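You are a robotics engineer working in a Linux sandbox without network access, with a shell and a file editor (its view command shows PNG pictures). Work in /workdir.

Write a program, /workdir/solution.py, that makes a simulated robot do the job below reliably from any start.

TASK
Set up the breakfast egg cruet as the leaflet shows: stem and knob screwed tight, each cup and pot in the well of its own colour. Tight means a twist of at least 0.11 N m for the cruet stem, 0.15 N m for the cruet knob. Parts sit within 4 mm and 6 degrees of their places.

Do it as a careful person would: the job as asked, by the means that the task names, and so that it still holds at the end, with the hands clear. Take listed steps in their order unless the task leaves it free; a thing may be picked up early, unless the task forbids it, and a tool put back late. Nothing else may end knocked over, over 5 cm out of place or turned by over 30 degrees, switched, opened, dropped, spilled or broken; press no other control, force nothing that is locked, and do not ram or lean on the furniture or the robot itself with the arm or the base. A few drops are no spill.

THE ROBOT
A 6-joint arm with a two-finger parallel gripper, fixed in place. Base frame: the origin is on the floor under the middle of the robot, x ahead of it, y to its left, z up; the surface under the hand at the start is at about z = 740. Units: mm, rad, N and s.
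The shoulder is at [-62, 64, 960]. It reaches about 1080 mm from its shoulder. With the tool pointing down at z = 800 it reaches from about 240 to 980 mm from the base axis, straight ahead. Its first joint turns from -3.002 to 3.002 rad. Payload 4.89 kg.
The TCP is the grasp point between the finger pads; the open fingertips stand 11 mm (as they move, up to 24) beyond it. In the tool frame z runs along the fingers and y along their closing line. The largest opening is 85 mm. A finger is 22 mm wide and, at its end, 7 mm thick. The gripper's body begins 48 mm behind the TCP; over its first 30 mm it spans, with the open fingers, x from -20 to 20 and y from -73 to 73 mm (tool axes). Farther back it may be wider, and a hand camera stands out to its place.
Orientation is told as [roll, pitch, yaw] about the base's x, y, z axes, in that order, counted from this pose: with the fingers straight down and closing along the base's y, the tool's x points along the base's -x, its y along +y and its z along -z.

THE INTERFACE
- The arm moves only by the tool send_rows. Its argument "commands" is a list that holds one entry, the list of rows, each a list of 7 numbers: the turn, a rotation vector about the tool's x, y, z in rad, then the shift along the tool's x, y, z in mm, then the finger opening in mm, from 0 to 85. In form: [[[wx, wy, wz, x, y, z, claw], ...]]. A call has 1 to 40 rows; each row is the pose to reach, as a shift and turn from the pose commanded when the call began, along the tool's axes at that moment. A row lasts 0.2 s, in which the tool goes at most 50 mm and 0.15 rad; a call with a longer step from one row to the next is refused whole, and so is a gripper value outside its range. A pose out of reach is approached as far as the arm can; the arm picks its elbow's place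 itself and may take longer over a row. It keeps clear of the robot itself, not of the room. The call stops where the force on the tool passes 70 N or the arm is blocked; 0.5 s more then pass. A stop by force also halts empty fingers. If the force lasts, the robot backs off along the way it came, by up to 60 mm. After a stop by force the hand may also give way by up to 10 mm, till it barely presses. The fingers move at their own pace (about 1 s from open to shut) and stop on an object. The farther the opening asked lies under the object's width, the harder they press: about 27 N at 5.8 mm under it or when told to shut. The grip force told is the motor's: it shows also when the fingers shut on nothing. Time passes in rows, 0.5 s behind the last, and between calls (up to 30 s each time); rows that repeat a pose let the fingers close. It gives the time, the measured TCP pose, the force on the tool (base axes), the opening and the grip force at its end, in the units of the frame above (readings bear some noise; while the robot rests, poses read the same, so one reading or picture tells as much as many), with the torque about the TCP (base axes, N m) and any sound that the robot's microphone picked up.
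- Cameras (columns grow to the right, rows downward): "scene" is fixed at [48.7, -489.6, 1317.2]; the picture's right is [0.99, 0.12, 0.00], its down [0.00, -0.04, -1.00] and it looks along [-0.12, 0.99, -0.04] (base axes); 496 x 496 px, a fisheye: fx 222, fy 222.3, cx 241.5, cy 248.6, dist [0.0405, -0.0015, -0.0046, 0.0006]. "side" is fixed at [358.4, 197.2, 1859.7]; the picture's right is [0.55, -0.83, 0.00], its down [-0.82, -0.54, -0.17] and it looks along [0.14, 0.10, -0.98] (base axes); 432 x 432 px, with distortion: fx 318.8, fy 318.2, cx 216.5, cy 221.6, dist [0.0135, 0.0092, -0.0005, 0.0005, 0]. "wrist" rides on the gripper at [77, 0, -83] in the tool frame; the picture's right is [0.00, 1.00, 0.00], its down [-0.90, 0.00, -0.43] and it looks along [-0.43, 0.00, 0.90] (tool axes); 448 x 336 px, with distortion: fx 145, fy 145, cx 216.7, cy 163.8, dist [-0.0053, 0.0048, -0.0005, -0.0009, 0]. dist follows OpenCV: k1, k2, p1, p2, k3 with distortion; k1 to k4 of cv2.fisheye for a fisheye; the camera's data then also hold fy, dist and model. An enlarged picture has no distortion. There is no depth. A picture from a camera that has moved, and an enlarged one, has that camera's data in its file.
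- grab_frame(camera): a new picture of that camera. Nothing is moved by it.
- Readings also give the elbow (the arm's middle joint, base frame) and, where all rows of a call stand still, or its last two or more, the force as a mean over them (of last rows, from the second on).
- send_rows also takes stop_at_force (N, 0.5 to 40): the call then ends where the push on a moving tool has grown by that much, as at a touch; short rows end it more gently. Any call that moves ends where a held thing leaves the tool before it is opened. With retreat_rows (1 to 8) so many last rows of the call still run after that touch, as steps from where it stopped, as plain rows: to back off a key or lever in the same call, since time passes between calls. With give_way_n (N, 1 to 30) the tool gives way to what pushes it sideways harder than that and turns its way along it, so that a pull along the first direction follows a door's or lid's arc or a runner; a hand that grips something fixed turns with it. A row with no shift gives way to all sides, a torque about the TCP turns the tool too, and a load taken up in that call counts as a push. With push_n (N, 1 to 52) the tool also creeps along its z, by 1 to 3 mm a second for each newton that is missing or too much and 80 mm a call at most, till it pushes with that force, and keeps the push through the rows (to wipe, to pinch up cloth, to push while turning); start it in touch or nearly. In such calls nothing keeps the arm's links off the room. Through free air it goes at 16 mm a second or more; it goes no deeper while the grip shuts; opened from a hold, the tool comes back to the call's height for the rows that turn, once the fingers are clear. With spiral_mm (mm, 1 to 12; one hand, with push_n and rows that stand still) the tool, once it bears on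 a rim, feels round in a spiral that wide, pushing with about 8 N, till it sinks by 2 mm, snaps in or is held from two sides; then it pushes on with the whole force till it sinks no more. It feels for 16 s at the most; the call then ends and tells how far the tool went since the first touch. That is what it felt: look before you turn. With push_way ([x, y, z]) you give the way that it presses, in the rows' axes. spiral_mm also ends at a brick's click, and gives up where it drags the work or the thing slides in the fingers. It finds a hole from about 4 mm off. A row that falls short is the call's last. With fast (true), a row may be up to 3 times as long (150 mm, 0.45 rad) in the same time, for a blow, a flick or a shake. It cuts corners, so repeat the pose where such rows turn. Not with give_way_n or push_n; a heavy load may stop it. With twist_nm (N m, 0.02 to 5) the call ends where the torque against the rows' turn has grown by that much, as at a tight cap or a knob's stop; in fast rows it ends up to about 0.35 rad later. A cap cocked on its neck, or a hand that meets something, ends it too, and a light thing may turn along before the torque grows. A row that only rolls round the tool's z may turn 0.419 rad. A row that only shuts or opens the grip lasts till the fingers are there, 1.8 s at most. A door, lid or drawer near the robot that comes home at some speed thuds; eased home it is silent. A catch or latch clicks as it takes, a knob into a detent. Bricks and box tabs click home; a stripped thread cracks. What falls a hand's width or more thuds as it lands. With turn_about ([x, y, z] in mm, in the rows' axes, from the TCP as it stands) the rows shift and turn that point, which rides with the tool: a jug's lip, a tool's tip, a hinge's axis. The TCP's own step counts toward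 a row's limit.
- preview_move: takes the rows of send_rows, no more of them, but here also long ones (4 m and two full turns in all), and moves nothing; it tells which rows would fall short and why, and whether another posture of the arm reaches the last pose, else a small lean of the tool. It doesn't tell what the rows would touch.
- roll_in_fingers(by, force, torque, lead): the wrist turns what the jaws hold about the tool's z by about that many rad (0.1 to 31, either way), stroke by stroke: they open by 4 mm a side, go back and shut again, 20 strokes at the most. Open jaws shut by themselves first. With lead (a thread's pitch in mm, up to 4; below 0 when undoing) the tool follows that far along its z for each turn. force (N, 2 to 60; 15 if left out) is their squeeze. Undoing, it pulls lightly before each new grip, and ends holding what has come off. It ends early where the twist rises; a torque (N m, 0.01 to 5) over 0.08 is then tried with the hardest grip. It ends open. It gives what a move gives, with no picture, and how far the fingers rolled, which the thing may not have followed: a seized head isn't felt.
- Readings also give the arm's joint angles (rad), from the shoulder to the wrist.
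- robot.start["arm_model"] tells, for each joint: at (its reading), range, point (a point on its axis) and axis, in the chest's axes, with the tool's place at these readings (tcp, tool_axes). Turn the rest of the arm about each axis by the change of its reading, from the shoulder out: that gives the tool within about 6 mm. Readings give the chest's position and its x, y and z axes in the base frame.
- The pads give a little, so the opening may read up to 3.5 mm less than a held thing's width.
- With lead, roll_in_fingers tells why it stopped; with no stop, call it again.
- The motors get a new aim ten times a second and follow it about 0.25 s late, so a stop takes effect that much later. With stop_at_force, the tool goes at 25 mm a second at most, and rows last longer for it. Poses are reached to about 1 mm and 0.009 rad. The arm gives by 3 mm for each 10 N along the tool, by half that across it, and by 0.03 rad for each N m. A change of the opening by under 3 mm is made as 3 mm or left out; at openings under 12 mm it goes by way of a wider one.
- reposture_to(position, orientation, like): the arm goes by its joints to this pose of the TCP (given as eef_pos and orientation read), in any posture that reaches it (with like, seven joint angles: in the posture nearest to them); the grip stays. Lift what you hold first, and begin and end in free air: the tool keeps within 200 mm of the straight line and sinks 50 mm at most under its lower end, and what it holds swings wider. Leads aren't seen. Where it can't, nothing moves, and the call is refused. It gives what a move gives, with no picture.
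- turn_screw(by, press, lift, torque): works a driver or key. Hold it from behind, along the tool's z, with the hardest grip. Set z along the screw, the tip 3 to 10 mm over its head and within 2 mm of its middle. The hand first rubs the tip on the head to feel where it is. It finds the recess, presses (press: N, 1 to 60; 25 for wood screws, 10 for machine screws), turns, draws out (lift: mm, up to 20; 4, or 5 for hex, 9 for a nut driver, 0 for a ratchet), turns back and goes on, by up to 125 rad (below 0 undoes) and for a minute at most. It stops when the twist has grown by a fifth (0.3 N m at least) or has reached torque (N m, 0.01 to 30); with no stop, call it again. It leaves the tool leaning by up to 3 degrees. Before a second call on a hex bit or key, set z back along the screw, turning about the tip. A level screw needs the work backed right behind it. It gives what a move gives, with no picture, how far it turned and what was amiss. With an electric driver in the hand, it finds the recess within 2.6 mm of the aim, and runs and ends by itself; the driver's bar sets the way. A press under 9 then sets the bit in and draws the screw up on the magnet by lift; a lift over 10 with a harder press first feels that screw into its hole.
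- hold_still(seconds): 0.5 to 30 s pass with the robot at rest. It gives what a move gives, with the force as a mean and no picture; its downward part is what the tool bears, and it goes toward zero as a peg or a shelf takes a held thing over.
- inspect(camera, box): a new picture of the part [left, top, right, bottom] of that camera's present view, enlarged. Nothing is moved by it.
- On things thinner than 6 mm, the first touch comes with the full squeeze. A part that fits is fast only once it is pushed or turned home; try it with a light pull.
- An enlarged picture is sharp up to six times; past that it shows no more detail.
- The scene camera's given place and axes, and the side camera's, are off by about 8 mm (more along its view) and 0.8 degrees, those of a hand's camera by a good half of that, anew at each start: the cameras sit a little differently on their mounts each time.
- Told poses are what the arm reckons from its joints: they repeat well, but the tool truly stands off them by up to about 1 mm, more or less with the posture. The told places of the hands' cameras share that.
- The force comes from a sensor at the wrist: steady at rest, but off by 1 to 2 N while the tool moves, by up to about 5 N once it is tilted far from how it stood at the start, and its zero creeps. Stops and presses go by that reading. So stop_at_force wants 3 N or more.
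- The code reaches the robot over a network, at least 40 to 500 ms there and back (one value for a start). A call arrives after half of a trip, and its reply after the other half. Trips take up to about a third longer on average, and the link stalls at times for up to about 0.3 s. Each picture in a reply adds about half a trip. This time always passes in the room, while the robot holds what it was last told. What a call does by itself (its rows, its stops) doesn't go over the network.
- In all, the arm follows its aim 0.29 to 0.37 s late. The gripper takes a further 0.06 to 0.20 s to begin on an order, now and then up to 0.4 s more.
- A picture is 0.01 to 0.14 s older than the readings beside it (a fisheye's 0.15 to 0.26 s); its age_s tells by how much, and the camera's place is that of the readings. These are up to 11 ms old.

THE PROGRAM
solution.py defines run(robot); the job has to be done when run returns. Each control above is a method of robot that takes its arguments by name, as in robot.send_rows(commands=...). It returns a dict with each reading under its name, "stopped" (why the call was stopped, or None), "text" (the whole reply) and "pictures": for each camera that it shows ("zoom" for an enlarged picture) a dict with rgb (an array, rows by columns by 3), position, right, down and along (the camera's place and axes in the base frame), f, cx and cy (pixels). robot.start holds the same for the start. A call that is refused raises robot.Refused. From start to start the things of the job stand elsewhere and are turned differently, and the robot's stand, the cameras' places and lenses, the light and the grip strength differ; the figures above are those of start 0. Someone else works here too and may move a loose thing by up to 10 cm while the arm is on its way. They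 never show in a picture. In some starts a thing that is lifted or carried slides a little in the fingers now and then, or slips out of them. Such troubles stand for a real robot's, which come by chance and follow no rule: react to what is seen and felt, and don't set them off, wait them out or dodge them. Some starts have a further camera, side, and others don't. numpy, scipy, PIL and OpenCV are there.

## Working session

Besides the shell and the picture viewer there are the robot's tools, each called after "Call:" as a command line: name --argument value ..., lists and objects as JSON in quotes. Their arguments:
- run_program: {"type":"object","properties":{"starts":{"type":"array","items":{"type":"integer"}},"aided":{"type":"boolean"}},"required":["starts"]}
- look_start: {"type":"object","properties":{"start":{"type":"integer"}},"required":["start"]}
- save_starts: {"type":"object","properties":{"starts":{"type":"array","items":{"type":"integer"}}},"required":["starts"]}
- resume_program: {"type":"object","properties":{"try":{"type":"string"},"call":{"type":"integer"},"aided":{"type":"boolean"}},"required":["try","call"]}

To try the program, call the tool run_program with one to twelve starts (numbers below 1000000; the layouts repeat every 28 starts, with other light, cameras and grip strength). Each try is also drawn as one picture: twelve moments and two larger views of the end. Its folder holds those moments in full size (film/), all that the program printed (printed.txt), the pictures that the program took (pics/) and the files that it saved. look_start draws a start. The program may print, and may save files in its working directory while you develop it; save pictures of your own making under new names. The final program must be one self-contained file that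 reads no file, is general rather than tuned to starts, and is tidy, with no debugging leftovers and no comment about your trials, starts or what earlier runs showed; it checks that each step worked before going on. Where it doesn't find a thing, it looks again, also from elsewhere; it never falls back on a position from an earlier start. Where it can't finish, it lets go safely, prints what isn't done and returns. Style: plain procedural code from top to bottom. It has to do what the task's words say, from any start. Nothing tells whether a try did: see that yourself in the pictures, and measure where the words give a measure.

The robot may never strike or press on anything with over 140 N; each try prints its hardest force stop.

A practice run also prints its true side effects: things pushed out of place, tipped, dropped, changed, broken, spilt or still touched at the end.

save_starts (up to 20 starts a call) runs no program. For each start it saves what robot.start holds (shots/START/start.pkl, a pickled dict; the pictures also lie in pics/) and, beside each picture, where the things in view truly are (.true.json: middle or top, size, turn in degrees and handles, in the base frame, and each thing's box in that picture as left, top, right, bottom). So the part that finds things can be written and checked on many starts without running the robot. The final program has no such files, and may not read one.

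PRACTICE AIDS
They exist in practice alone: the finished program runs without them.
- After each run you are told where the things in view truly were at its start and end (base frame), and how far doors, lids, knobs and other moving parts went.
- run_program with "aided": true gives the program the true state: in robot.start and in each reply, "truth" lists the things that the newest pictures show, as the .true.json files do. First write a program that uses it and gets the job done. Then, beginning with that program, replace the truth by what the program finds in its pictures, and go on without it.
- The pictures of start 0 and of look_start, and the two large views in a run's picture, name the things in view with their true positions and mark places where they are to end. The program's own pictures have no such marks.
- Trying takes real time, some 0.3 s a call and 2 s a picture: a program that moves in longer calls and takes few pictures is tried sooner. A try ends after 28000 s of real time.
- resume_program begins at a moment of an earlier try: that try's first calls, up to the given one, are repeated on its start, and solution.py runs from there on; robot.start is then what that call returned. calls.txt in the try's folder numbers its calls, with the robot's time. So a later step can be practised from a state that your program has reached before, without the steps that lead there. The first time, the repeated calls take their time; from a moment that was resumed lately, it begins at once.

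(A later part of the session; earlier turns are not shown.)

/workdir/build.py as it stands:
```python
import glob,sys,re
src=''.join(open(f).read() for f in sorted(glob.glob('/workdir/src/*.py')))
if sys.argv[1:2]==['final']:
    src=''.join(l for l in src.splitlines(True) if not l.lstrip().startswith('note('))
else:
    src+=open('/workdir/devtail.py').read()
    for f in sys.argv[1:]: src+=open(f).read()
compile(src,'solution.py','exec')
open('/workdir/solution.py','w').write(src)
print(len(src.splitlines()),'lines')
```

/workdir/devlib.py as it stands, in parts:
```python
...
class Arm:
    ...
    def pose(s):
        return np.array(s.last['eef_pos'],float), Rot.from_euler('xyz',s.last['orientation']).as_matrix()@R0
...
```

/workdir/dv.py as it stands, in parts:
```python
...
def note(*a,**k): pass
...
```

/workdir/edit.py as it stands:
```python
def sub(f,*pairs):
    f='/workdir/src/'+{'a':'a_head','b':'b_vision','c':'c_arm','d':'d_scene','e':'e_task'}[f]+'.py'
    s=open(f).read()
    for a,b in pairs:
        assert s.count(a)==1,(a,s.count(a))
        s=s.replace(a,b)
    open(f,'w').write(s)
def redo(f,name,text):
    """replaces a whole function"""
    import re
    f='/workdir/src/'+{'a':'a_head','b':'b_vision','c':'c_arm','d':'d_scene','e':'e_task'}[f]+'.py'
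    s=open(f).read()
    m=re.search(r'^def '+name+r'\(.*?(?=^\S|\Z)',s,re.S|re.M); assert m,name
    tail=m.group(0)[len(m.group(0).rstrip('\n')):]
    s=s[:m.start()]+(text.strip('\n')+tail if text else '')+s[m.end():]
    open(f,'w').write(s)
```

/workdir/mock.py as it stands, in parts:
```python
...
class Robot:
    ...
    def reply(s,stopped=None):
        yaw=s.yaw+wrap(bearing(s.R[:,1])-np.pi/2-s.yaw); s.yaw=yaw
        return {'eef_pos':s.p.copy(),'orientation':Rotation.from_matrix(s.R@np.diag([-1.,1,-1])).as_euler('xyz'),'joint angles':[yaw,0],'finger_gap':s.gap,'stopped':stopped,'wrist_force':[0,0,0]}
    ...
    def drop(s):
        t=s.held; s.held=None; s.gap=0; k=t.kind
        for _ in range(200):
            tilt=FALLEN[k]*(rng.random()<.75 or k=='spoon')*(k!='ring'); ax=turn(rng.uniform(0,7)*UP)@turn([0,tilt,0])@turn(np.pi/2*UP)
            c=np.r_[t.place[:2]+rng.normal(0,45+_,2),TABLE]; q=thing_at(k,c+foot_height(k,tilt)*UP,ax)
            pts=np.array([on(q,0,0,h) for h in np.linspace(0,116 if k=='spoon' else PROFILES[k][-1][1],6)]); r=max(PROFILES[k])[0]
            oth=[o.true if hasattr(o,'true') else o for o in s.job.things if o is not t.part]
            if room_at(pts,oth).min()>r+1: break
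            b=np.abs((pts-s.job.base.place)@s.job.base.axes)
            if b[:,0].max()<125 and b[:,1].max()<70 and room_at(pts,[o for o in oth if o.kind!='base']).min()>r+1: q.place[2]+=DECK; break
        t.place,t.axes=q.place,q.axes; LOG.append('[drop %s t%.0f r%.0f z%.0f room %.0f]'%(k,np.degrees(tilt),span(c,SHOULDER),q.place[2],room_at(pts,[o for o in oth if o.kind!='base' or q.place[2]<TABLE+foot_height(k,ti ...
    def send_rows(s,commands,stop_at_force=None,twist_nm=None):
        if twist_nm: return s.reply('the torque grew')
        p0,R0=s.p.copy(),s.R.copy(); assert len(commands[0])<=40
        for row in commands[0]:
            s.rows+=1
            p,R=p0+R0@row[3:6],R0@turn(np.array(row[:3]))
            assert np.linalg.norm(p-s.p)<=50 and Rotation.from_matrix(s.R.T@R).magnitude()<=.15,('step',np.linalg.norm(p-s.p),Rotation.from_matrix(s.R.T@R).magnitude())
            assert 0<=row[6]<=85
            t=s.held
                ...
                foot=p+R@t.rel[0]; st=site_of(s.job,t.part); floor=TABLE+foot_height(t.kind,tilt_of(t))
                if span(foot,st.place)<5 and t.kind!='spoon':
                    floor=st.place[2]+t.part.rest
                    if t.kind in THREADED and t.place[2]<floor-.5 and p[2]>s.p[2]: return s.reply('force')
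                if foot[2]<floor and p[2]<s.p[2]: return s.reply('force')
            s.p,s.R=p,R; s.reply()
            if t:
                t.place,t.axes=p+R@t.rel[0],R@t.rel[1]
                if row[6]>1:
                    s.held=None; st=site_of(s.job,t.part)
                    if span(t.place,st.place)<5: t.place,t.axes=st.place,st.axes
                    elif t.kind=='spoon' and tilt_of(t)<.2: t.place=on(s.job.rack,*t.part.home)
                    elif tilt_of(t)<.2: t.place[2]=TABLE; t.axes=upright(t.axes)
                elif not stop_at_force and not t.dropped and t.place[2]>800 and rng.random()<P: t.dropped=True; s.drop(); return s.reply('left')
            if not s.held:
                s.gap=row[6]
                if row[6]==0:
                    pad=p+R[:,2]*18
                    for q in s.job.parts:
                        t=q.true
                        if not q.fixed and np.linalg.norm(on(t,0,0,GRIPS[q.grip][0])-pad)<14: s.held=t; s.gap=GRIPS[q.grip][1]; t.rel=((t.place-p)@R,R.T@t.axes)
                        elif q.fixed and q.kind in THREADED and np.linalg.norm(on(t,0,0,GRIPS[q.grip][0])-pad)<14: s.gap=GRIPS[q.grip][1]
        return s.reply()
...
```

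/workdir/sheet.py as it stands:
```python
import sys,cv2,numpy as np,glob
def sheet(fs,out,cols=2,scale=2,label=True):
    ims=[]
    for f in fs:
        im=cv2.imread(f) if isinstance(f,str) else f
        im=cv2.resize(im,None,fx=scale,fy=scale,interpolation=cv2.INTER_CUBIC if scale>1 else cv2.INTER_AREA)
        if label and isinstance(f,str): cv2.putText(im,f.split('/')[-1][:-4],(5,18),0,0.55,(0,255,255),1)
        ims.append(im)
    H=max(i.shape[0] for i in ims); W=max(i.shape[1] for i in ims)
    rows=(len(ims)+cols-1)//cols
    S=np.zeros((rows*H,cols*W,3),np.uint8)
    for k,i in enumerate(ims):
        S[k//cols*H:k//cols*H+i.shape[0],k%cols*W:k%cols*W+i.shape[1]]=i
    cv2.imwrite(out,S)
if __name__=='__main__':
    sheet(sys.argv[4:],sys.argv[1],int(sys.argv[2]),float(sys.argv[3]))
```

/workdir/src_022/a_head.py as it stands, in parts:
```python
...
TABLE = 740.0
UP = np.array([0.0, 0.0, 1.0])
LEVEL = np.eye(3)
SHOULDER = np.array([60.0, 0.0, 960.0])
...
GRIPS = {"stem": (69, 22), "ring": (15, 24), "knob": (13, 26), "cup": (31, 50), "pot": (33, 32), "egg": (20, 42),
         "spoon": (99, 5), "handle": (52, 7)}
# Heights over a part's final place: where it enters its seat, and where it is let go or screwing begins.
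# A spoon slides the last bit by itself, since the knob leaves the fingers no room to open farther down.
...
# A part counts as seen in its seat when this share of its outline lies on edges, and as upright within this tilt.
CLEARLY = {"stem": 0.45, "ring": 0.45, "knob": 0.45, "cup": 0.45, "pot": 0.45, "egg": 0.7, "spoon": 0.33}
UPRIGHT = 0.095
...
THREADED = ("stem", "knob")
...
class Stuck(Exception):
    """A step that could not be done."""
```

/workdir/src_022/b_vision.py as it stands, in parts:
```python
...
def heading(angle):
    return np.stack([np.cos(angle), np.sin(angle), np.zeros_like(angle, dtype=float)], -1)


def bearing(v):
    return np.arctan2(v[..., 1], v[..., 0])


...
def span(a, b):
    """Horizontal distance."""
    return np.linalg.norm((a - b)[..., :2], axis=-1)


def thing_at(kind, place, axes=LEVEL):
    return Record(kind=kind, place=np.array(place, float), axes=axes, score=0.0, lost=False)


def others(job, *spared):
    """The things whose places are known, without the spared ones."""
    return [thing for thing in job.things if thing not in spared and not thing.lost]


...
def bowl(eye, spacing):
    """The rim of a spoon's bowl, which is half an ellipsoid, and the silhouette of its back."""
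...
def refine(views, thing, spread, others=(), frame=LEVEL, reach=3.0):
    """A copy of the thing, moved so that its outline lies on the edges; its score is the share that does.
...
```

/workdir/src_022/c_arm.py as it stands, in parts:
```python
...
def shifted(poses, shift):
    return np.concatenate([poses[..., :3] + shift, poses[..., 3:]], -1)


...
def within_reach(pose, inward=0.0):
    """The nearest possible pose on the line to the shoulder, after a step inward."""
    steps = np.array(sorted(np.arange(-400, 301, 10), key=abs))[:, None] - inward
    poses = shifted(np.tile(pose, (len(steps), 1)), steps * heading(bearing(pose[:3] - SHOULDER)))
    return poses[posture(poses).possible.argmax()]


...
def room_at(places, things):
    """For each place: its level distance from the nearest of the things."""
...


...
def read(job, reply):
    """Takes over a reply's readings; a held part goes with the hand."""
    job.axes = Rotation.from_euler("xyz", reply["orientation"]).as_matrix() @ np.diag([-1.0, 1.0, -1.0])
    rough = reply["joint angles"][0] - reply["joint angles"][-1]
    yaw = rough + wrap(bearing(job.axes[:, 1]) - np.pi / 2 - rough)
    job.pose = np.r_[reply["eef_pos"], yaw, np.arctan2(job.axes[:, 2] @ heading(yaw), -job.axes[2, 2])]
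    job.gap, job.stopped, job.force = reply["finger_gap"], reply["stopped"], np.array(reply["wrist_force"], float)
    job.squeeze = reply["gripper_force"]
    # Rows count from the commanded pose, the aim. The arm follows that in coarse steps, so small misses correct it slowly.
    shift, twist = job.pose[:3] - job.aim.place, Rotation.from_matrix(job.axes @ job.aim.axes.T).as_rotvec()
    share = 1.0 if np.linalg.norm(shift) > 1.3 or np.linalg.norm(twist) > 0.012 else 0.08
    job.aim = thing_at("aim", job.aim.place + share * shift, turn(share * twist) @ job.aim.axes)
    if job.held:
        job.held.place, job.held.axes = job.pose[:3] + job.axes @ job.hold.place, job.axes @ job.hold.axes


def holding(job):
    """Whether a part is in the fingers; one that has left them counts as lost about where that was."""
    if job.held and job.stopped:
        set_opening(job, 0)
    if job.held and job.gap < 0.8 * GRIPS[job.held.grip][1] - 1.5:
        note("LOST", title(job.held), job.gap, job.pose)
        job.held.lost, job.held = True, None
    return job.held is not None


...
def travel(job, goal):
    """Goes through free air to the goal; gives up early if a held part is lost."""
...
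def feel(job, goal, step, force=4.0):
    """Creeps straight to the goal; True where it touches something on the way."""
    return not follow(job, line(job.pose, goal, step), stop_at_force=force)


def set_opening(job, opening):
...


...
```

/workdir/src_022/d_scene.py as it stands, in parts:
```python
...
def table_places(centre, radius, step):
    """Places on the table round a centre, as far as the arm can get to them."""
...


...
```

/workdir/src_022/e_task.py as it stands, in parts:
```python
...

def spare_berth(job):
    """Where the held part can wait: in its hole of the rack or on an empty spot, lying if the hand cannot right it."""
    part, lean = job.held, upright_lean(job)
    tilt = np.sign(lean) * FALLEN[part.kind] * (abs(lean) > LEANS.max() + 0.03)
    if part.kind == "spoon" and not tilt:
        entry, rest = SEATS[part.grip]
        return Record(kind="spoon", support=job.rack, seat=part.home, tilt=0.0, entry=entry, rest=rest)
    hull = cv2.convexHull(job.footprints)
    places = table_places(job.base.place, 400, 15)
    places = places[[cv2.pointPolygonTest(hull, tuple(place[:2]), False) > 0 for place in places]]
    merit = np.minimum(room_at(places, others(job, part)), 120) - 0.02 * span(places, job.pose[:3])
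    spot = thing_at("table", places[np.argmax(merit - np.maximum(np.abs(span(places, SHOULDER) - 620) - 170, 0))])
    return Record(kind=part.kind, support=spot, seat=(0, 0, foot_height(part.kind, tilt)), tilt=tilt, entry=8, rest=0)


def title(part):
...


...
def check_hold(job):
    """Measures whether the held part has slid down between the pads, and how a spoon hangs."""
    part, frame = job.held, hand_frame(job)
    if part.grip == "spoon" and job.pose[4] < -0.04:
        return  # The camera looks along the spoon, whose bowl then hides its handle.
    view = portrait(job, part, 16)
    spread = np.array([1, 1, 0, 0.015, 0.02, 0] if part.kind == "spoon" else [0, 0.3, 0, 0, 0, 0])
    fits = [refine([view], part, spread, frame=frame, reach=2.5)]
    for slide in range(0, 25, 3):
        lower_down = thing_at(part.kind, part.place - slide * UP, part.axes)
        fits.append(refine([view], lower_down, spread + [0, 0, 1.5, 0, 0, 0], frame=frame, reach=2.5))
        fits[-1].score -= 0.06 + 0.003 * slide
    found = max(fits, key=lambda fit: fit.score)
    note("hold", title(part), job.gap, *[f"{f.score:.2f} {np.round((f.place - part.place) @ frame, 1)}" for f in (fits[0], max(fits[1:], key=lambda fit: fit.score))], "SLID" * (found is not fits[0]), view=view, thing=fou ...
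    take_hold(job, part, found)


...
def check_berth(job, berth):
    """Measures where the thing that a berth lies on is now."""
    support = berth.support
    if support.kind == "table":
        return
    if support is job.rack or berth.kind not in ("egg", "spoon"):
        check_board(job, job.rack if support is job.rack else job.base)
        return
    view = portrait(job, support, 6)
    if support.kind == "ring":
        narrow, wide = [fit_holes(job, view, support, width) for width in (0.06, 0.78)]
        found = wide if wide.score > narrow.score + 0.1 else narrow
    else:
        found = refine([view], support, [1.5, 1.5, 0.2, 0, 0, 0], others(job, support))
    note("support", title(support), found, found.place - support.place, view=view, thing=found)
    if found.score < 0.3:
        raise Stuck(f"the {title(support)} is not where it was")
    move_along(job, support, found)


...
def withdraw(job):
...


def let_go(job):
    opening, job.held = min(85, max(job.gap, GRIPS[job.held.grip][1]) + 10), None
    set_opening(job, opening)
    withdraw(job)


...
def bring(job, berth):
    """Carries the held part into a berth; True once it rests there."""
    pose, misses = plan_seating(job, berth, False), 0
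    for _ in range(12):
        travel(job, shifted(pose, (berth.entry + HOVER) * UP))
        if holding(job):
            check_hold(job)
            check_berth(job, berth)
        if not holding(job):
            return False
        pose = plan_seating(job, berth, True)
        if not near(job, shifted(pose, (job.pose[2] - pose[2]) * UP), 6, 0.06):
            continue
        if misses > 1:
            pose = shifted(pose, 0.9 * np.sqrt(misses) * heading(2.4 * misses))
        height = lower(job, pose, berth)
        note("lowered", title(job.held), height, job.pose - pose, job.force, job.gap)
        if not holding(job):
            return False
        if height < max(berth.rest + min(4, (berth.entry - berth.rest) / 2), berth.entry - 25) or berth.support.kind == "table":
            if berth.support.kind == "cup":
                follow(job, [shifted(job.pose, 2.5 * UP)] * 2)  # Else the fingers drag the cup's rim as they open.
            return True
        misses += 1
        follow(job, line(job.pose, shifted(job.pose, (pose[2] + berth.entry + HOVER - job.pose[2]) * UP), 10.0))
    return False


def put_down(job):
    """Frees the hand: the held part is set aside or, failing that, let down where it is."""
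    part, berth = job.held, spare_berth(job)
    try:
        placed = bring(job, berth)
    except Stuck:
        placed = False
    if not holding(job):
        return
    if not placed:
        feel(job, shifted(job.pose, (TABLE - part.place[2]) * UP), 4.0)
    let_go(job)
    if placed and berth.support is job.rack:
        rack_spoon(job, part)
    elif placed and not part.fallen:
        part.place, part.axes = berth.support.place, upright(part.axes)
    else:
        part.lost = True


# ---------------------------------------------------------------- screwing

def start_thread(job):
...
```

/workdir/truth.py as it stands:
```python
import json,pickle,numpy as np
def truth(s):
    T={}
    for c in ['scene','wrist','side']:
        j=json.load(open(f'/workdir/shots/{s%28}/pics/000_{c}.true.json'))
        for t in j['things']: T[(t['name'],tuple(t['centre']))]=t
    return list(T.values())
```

```bash
cd /workdir && cat > /tmp/e1.py <<'E'
from edit import *
sub('a',
('''# Heights over a part's final place''','''# The opening that is asked to hold a part, where it must not get the full grip.
GENTLY = {"egg": 37.0}
# Heights over a part's final place'''),
('CLEARLY = {"stem": 0.45, "ring": 0.45, "knob": 0.45, "cup": 0.45, "pot": 0.45, "egg": 0.7, "spoon": 0.33}',
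 'CLEARLY = {"stem": 0.38, "ring": 0.4, "knob": 0.42, "cup": 0.42, "pot": 0.45, "egg": 0.6, "spoon": 0.33}'))
sub('c',
('''    job.squeeze = reply["gripper_force"]
''',''),
('''        set_opening(job, 0)
    if job.held and job.gap < 0.8 * GRIPS[job.held.grip][1] - 1.5:''','''        set_opening(job, job.opening)
    if job.held and job.gap < max(0.8 * GRIPS[job.held.grip][1] - 1.5, job.opening + 1.5):'''))
sub('e',
('''    set_opening(job, 0)
    off_centre''','''    set_opening(job, GENTLY.get(part.kind, 0))
    off_centre'''),
('''    for slide in range(0, 25, 3):
        lower_down = thing_at(part.kind, part.place - slide * UP, part.axes)
        fits.append(refine([view], lower_down, spread + [0, 0, 1.5, 0, 0, 0], frame=frame, reach=2.5))
        fits[-1].score -= 0.06 + 0.003 * slide
    found = max(fits, key=lambda fit: fit.score)
''','''    for slide in range(0, 25, 3):
        lower_down = thing_at(part.kind, part.place - slide * UP, part.axes)
        fits.append(refine([view], lower_down, spread + [0, 0, 1.5, 0, 0, 0], frame=frame, reach=2.5))
        fits[-1].score -= 0.06 + 0.003 * slide
    found = max(fits, key=lambda fit: fit.score)
    if part.place[2] - found.place[2] < 2.0:
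        found = fits[0]
'''),
('''    if found.score < 0.3:
        raise Stuck(f"the {title(support)}''','''    if found.score < 0.25:
        raise Stuck(f"the {title(support)}'''),
('''    opening, job.held = min(85, max(job.gap, GRIPS[job.held.grip][1]) + 10), None
    set_opening(job, opening)
    withdraw(job)
''','''    """Opens the fingers and draws back; a spoon turns as it slides down, so it is squared once more by its bowl."""
    part, job.held = job.held, None
    opening = min(85, max(job.gap, GRIPS[part.grip][1]) + 10)
    for step in [opening] + [0, opening] * (part.grip == "spoon"):
        set_opening(job, step)
    withdraw(job)
'''),
('''        if not holding(job):
            return False
        if height < max(''','''        if not holding(job):
            return False
        if berth is job.held and berth.kind in THREADED and height < berth.entry + 8:
            if height > berth.rest + 1.2:
                read(job, job.robot.send_rows(commands=[[[0.0] * 7] * 2], push_n=4, spiral_mm=4))
                note("spiral", job.pose - pose, job.force, job.stopped)
            return holding(job)
        if height < max('''),
('''    hull = cv2.convexHull(job.footprints)
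    places = table_places(job.base.place, 400, 15)
    places = places[[cv2.pointPolygonTest(hull, tuple(place[:2]), False) > 0 for place in places]]
    merit = np.minimum(room_at(places, others(job, part)), 120) - 0.02 * span(places, job.pose[:3])
    spot = thing_at("table", places[np.argmax(merit - np.maximum(np.abs(span(places, SHOULDER) - 620) - 170, 0))])
''','''    spot = thing_at("table", empty_spot(job, part))
'''),
('''def spare_berth(job):''','''def empty_spot(job, part):
    """A place on the table, within easy reach, with much room round it."""
    hull = cv2.convexHull(job.footprints)
    places = table_places(job.base.place, 400, 15)
    places = places[[cv2.pointPolygonTest(hull, tuple(place[:2]), False) > 0 for place in places]]
    merit = np.minimum(room_at(places, others(job, part)), 120) - 0.02 * span(places, job.pose[:3])
    return places[np.argmax(merit - np.maximum(np.abs(span(places, SHOULDER) - 620) - 170, 0))]


def spare_berth(job):'''),
('''# ---------------------------------------------------------------- screwing
''','''def shed(job, part):
    """Lets a part that has slipped, and that the fingers have caught again by its end, down on an empty spot."""
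    spot = empty_spot(job, part)
    travel(job, within_reach(np.r_[spot[:2], TABLE + 330, bearing(spot - SHOULDER), 0]))
    feel(job, np.r_[job.pose[:2], TABLE + 30, job.pose[3:]], 5.0)
    set_opening(job, min(85, GRIPS[part.grip][1] + 10))
    part.place, part.axes = job.pose[:3], LEVEL
    withdraw(job)


# ---------------------------------------------------------------- screwing
'''),
('''            put_down(job)
        if job.handled''','''            put_down(job)
        if part.lost and job.opening == 0 and job.gap > 2:
            shed(job, part)
        if job.handled'''))
E
PYTHONPATH=/workdir python3 /tmp/e1.py && sed -i 's/if row\[6\]>1:/if row[6]>1 and row[6]!=37:/; s/if row\[6\]==0:/if row[6] in (0,37):/; s/def send_rows(s,commands,stop_at_force=None,twist_nm=None):/def send_rows(s,commands,stop_at_force=None,twist_nm=None,**k):/; s/s.held=None; s.gap=0; k=t.kind/s.held=None; s.gap=s.job.opening; k=t.kind/' mock.py && python3 build.py && cat dv.py && export OMP_NUM_THREADS=1 OPENBLAS_NUM_THREADS=1 && (timeout 550 python3 mock.py 0 0 1 2 3 4 5 6 7 8 > /tmp/m1.txt 2>&1 & timeout 550 python3 mock.py 0 14 15 16 17 18 19 20 21 22 > /tmp/m2.txt 2>&1; wait; cat /tmp/m1.txt /tmp/m2.txt | cut -c1-200)
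```

```text
1663 lines
import glob,pickle,json,time,sys
src=''.join(open(f).read() for f in sorted(glob.glob('/workdir/src/*.py')))
def note(*a,**k): pass
exec(compile(src,'solution_src','exec'))
from truth import truth
from sheet import sheet
np.set_printoptions(suppress=True,linewidth=200,precision=2)
def draw(view,things,scale=2,col=(0,255,0),im=None,others=(),flip=False):
    if im is None: im=cv2.resize(view.rgb[...,::-1],None,fx=scale,fy=scale,interpolation=cv2.INTER_CUBIC)
    for t in things:
        for u in (project(view,visible_outline(view,t,others)[0])+.5)*scale-.5:
            if abs(u).max()<5000: cv2.circle(im,tuple((u*16).astype(int).tolist()),10,col,-1,cv2.LINE_AA,4)
    return im[::-1,::-1].copy() if flip else im
def shots(run): return {n:p for n,p,*_ in pickle.load(open(f'/workdir/runs/{run}/shots.pkl','rb'))}
def views(run,c=np.zeros(6),gap=85):
    return {n:make_view(Record(pose=np.array(pos),axes=Rotation.from_euler('xyz',ori).as_matrix()@np.diag([-1.,1,-1]),gap=gap,correction=c),p) for n,p,pos,ori in pickle.load(open(f'/workdir/runs/{run}/shots.pkl','rb')) if n!='grip'}
def ortho(v,thing,z,half,px=3):
    x,y=np.meshgrid(np.arange(-half[0],half[0],1/px),np.arange(half[1],-half[1],-1/px))
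    P=thing.place+np.dstack([x,y,0*x+z])@thing.axes.T
    return sample(v.rgb,project(v,P))[...,::-1].copy()
def survey_run(s): return sorted(glob.glob(f'/workdir/runs/01[012]_start{s}'))[-1].split('/')[-1]
def pic(run,k,c=np.zeros(6)):
    f=f'/workdir/runs/{run}/pics/{k:03d}_zoom'
    p=json.load(open(f+'.json')); p['rgb']=cv2.imread(f+'.png')[...,::-1].copy()
    left,_,right=np.linalg.svd(np.column_stack([p["right"],p["down"],p["along"]]))
    v=Record(rgb=p['rgb'],f=float(p['f']),centre=np.array([p['cx'],p['cy']],float),told_eye=np.array(p['position'],float),told_axes=left@right)
    v.free=np.zeros(v.rgb.shape[:2],np.uint8); v.free[3:-3,3:-3]=255
    return mount(v,c)
The cruet is set up.
0  tries [1, 1, 1, 1, 1, 1, 1, 1, 1, 1, 1, 1, 1, 1, 1, 1, 1] rows 2178 54s
The cruet is set up.
1  tries [1, 1, 1, 1, 1, 1, 1, 1, 1, 1, 1, 1, 1, 1, 1, 1, 1] rows 2172 53s
The cruet is set up.
2  tries [1, 1, 1, 1, 1, 1, 1, 1, 1, 1, 1, 1, 1, 1, 1, 1, 1] rows 2174 48s
The cruet is set up.
3  tries [1, 1, 1, 1, 1, 1, 1, 1, 1, 1, 1, 1, 1, 1, 1, 1, 1] rows 2082 50s
The cruet is set up.
4  tries [1, 1, 1, 1, 1, 1, 1, 1, 1, 1, 1, 1, 1, 1, 1, 1, 1] rows 2165 52s
The cruet is set up.
5  tries [1, 1, 1, 1, 1, 1, 1, 1, 1, 1, 1, 1, 1, 1, 1, 1, 1] rows 2198 49s
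The cruet is set up.
6  tries [1, 1, 1, 1, 1, 1, 1, 1, 1, 1, 1, 1, 1, 1, 1, 1, 1] rows 2173 47s
The cruet is set up.
7  tries [1, 1, 2, 1, 1, 1, 1, 1, 1, 1, 1, 1, 1, 1, 1, 1, 1] rows 2209 55s
The cruet is set up.
8  tries [1, 2, 1, 1, 1, 1, 1, 1, 1, 1, 1, 1, 1, 1, 1, 1, 1] rows 2250 44s
The cruet is set up.
14  tries [1, 1, 2, 1, 1, 1, 1, 1, 1, 1, 1, 1, 1, 1, 1, 1, 1] rows 2301 44s
The cruet is set up.
15  tries [1, 1, 1, 1, 1, 1, 1, 1, 1, 1, 1, 1, 1, 1, 1, 1, 1] rows 2219 54s
The cruet is set up.
16  tries [1, 1, 1, 1, 1, 1, 1, 1, 1, 1, 1, 1, 1, 1, 1, 1, 1] rows 2198 51s
The cruet is set up.
17  tries [1, 1, 1, 1, 1, 1, 1, 1, 1, 1, 1, 1, 1, 1, 1, 1, 1] rows 2188 44s
The cruet is set up.
18 m-10/-40 m-10/-40 m-5/-40 m-5/-40 m-0/32 m-0/32 tries [1, 1, 1, 1, 1, 1, 1, 1, 1, 1, 1, 1, 1, 1, 1, 1, 1] rows 2133 41s
The cruet is set up.
19  tries [2, 1, 1, 1, 1, 1, 1, 1, 1, 1, 1, 1, 1, 1, 1, 1, 1] rows 2275 51s
The cruet is set up.
20  tries [1, 1, 2, 1, 1, 1, 1, 1, 1, 1, 1, 1, 1, 1, 1, 1, 1] rows 2231 47s
The cruet is set up.
21  tries [1, 1, 1, 1, 1, 1, 1, 1, 1, 1, 1, 1, 1, 1, 1, 1, 1] rows 2174 50s
The cruet is set up.
22  tries [1, 1, 2, 1, 1, 1, 1, 1, 1, 1, 1, 1, 1, 1, 1, 1, 1] rows 2222 49s
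```

```bash
cd /workdir && cat > dev_off.py <<'E'


_lower = lower


def lower(job, pose, berth):
    if berth is job.held and berth.kind in THREADED and berth.tries == 1:
        rng = np.random.default_rng(int(abs(job.base.place[0]) * 100) + len(berth.kind) * (berth.kind == "stem"))
        off = rng.uniform(1.2, 2.5) * heading(rng.uniform(0, 7))
        note("OFFSET", off)
        pose = shifted(pose, off)
    return _lower(job, pose, berth)
E
python3 build.py dev_off.py; export OMP_NUM_THREADS=1 OPENBLAS_NUM_THREADS=1 && (timeout 550 python3 mock.py 0 9 10 11 12 13 > /tmp/m1.txt 2>&1 & timeout 550 python3 mock.py 0 23 24 25 26 27 > /tmp/m2.txt 2>&1; wait; cat /tmp/m1.txt /tmp/m2.txt | grep -v "is set up" | cut -c1-200)
```

```text
1675 lines
9  tries [1, 1, 1, 1, 1, 1, 1, 1, 1, 1, 1, 1, 1, 1, 1, 1, 1] rows 2133 50s
10  tries [2, 2, 1, 1, 1, 1, 1, 1, 1, 1, 1, 1, 1, 1, 1, 1, 1] rows 2387 48s
11  tries [1, 1, 2, 1, 1, 1, 1, 1, 1, 1, 1, 1, 1, 1, 1, 1, 1] rows 2232 45s
12  tries [1, 1, 1, 1, 1, 1, 1, 1, 1, 1, 1, 1, 1, 1, 1, 1, 1] rows 2144 52s
13 m-1/-0 m-1/-0 tries [1, 1, 1, 1, 1, 1, 1, 1, 1, 1, 1, 1, 1, 1, 1, 1, 1] rows 2162 49s
23  tries [1, 1, 2, 1, 1, 1, 1, 1, 1, 1, 1, 1, 1, 1, 1, 1, 1] rows 2237 49s
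24  tries [1, 1, 1, 1, 1, 1, 1, 1, 1, 1, 1, 1, 1, 1, 1, 1, 1] rows 2180 50s
25  tries [1, 1, 1, 1, 1, 1, 1, 1, 1, 1, 1, 1, 1, 1, 1, 1, 1] rows 2187 50s
26  tries [1, 1, 1, 1, 1, 1, 1, 1, 1, 1, 1, 1, 1, 1, 1, 1, 1] rows 2129 50s
27  tries [1, 1, 1, 1, 1, 1, 1, 1, 1, 1, 1, 1, 1, 1, 1, 1, 1] rows 2196 47s
```

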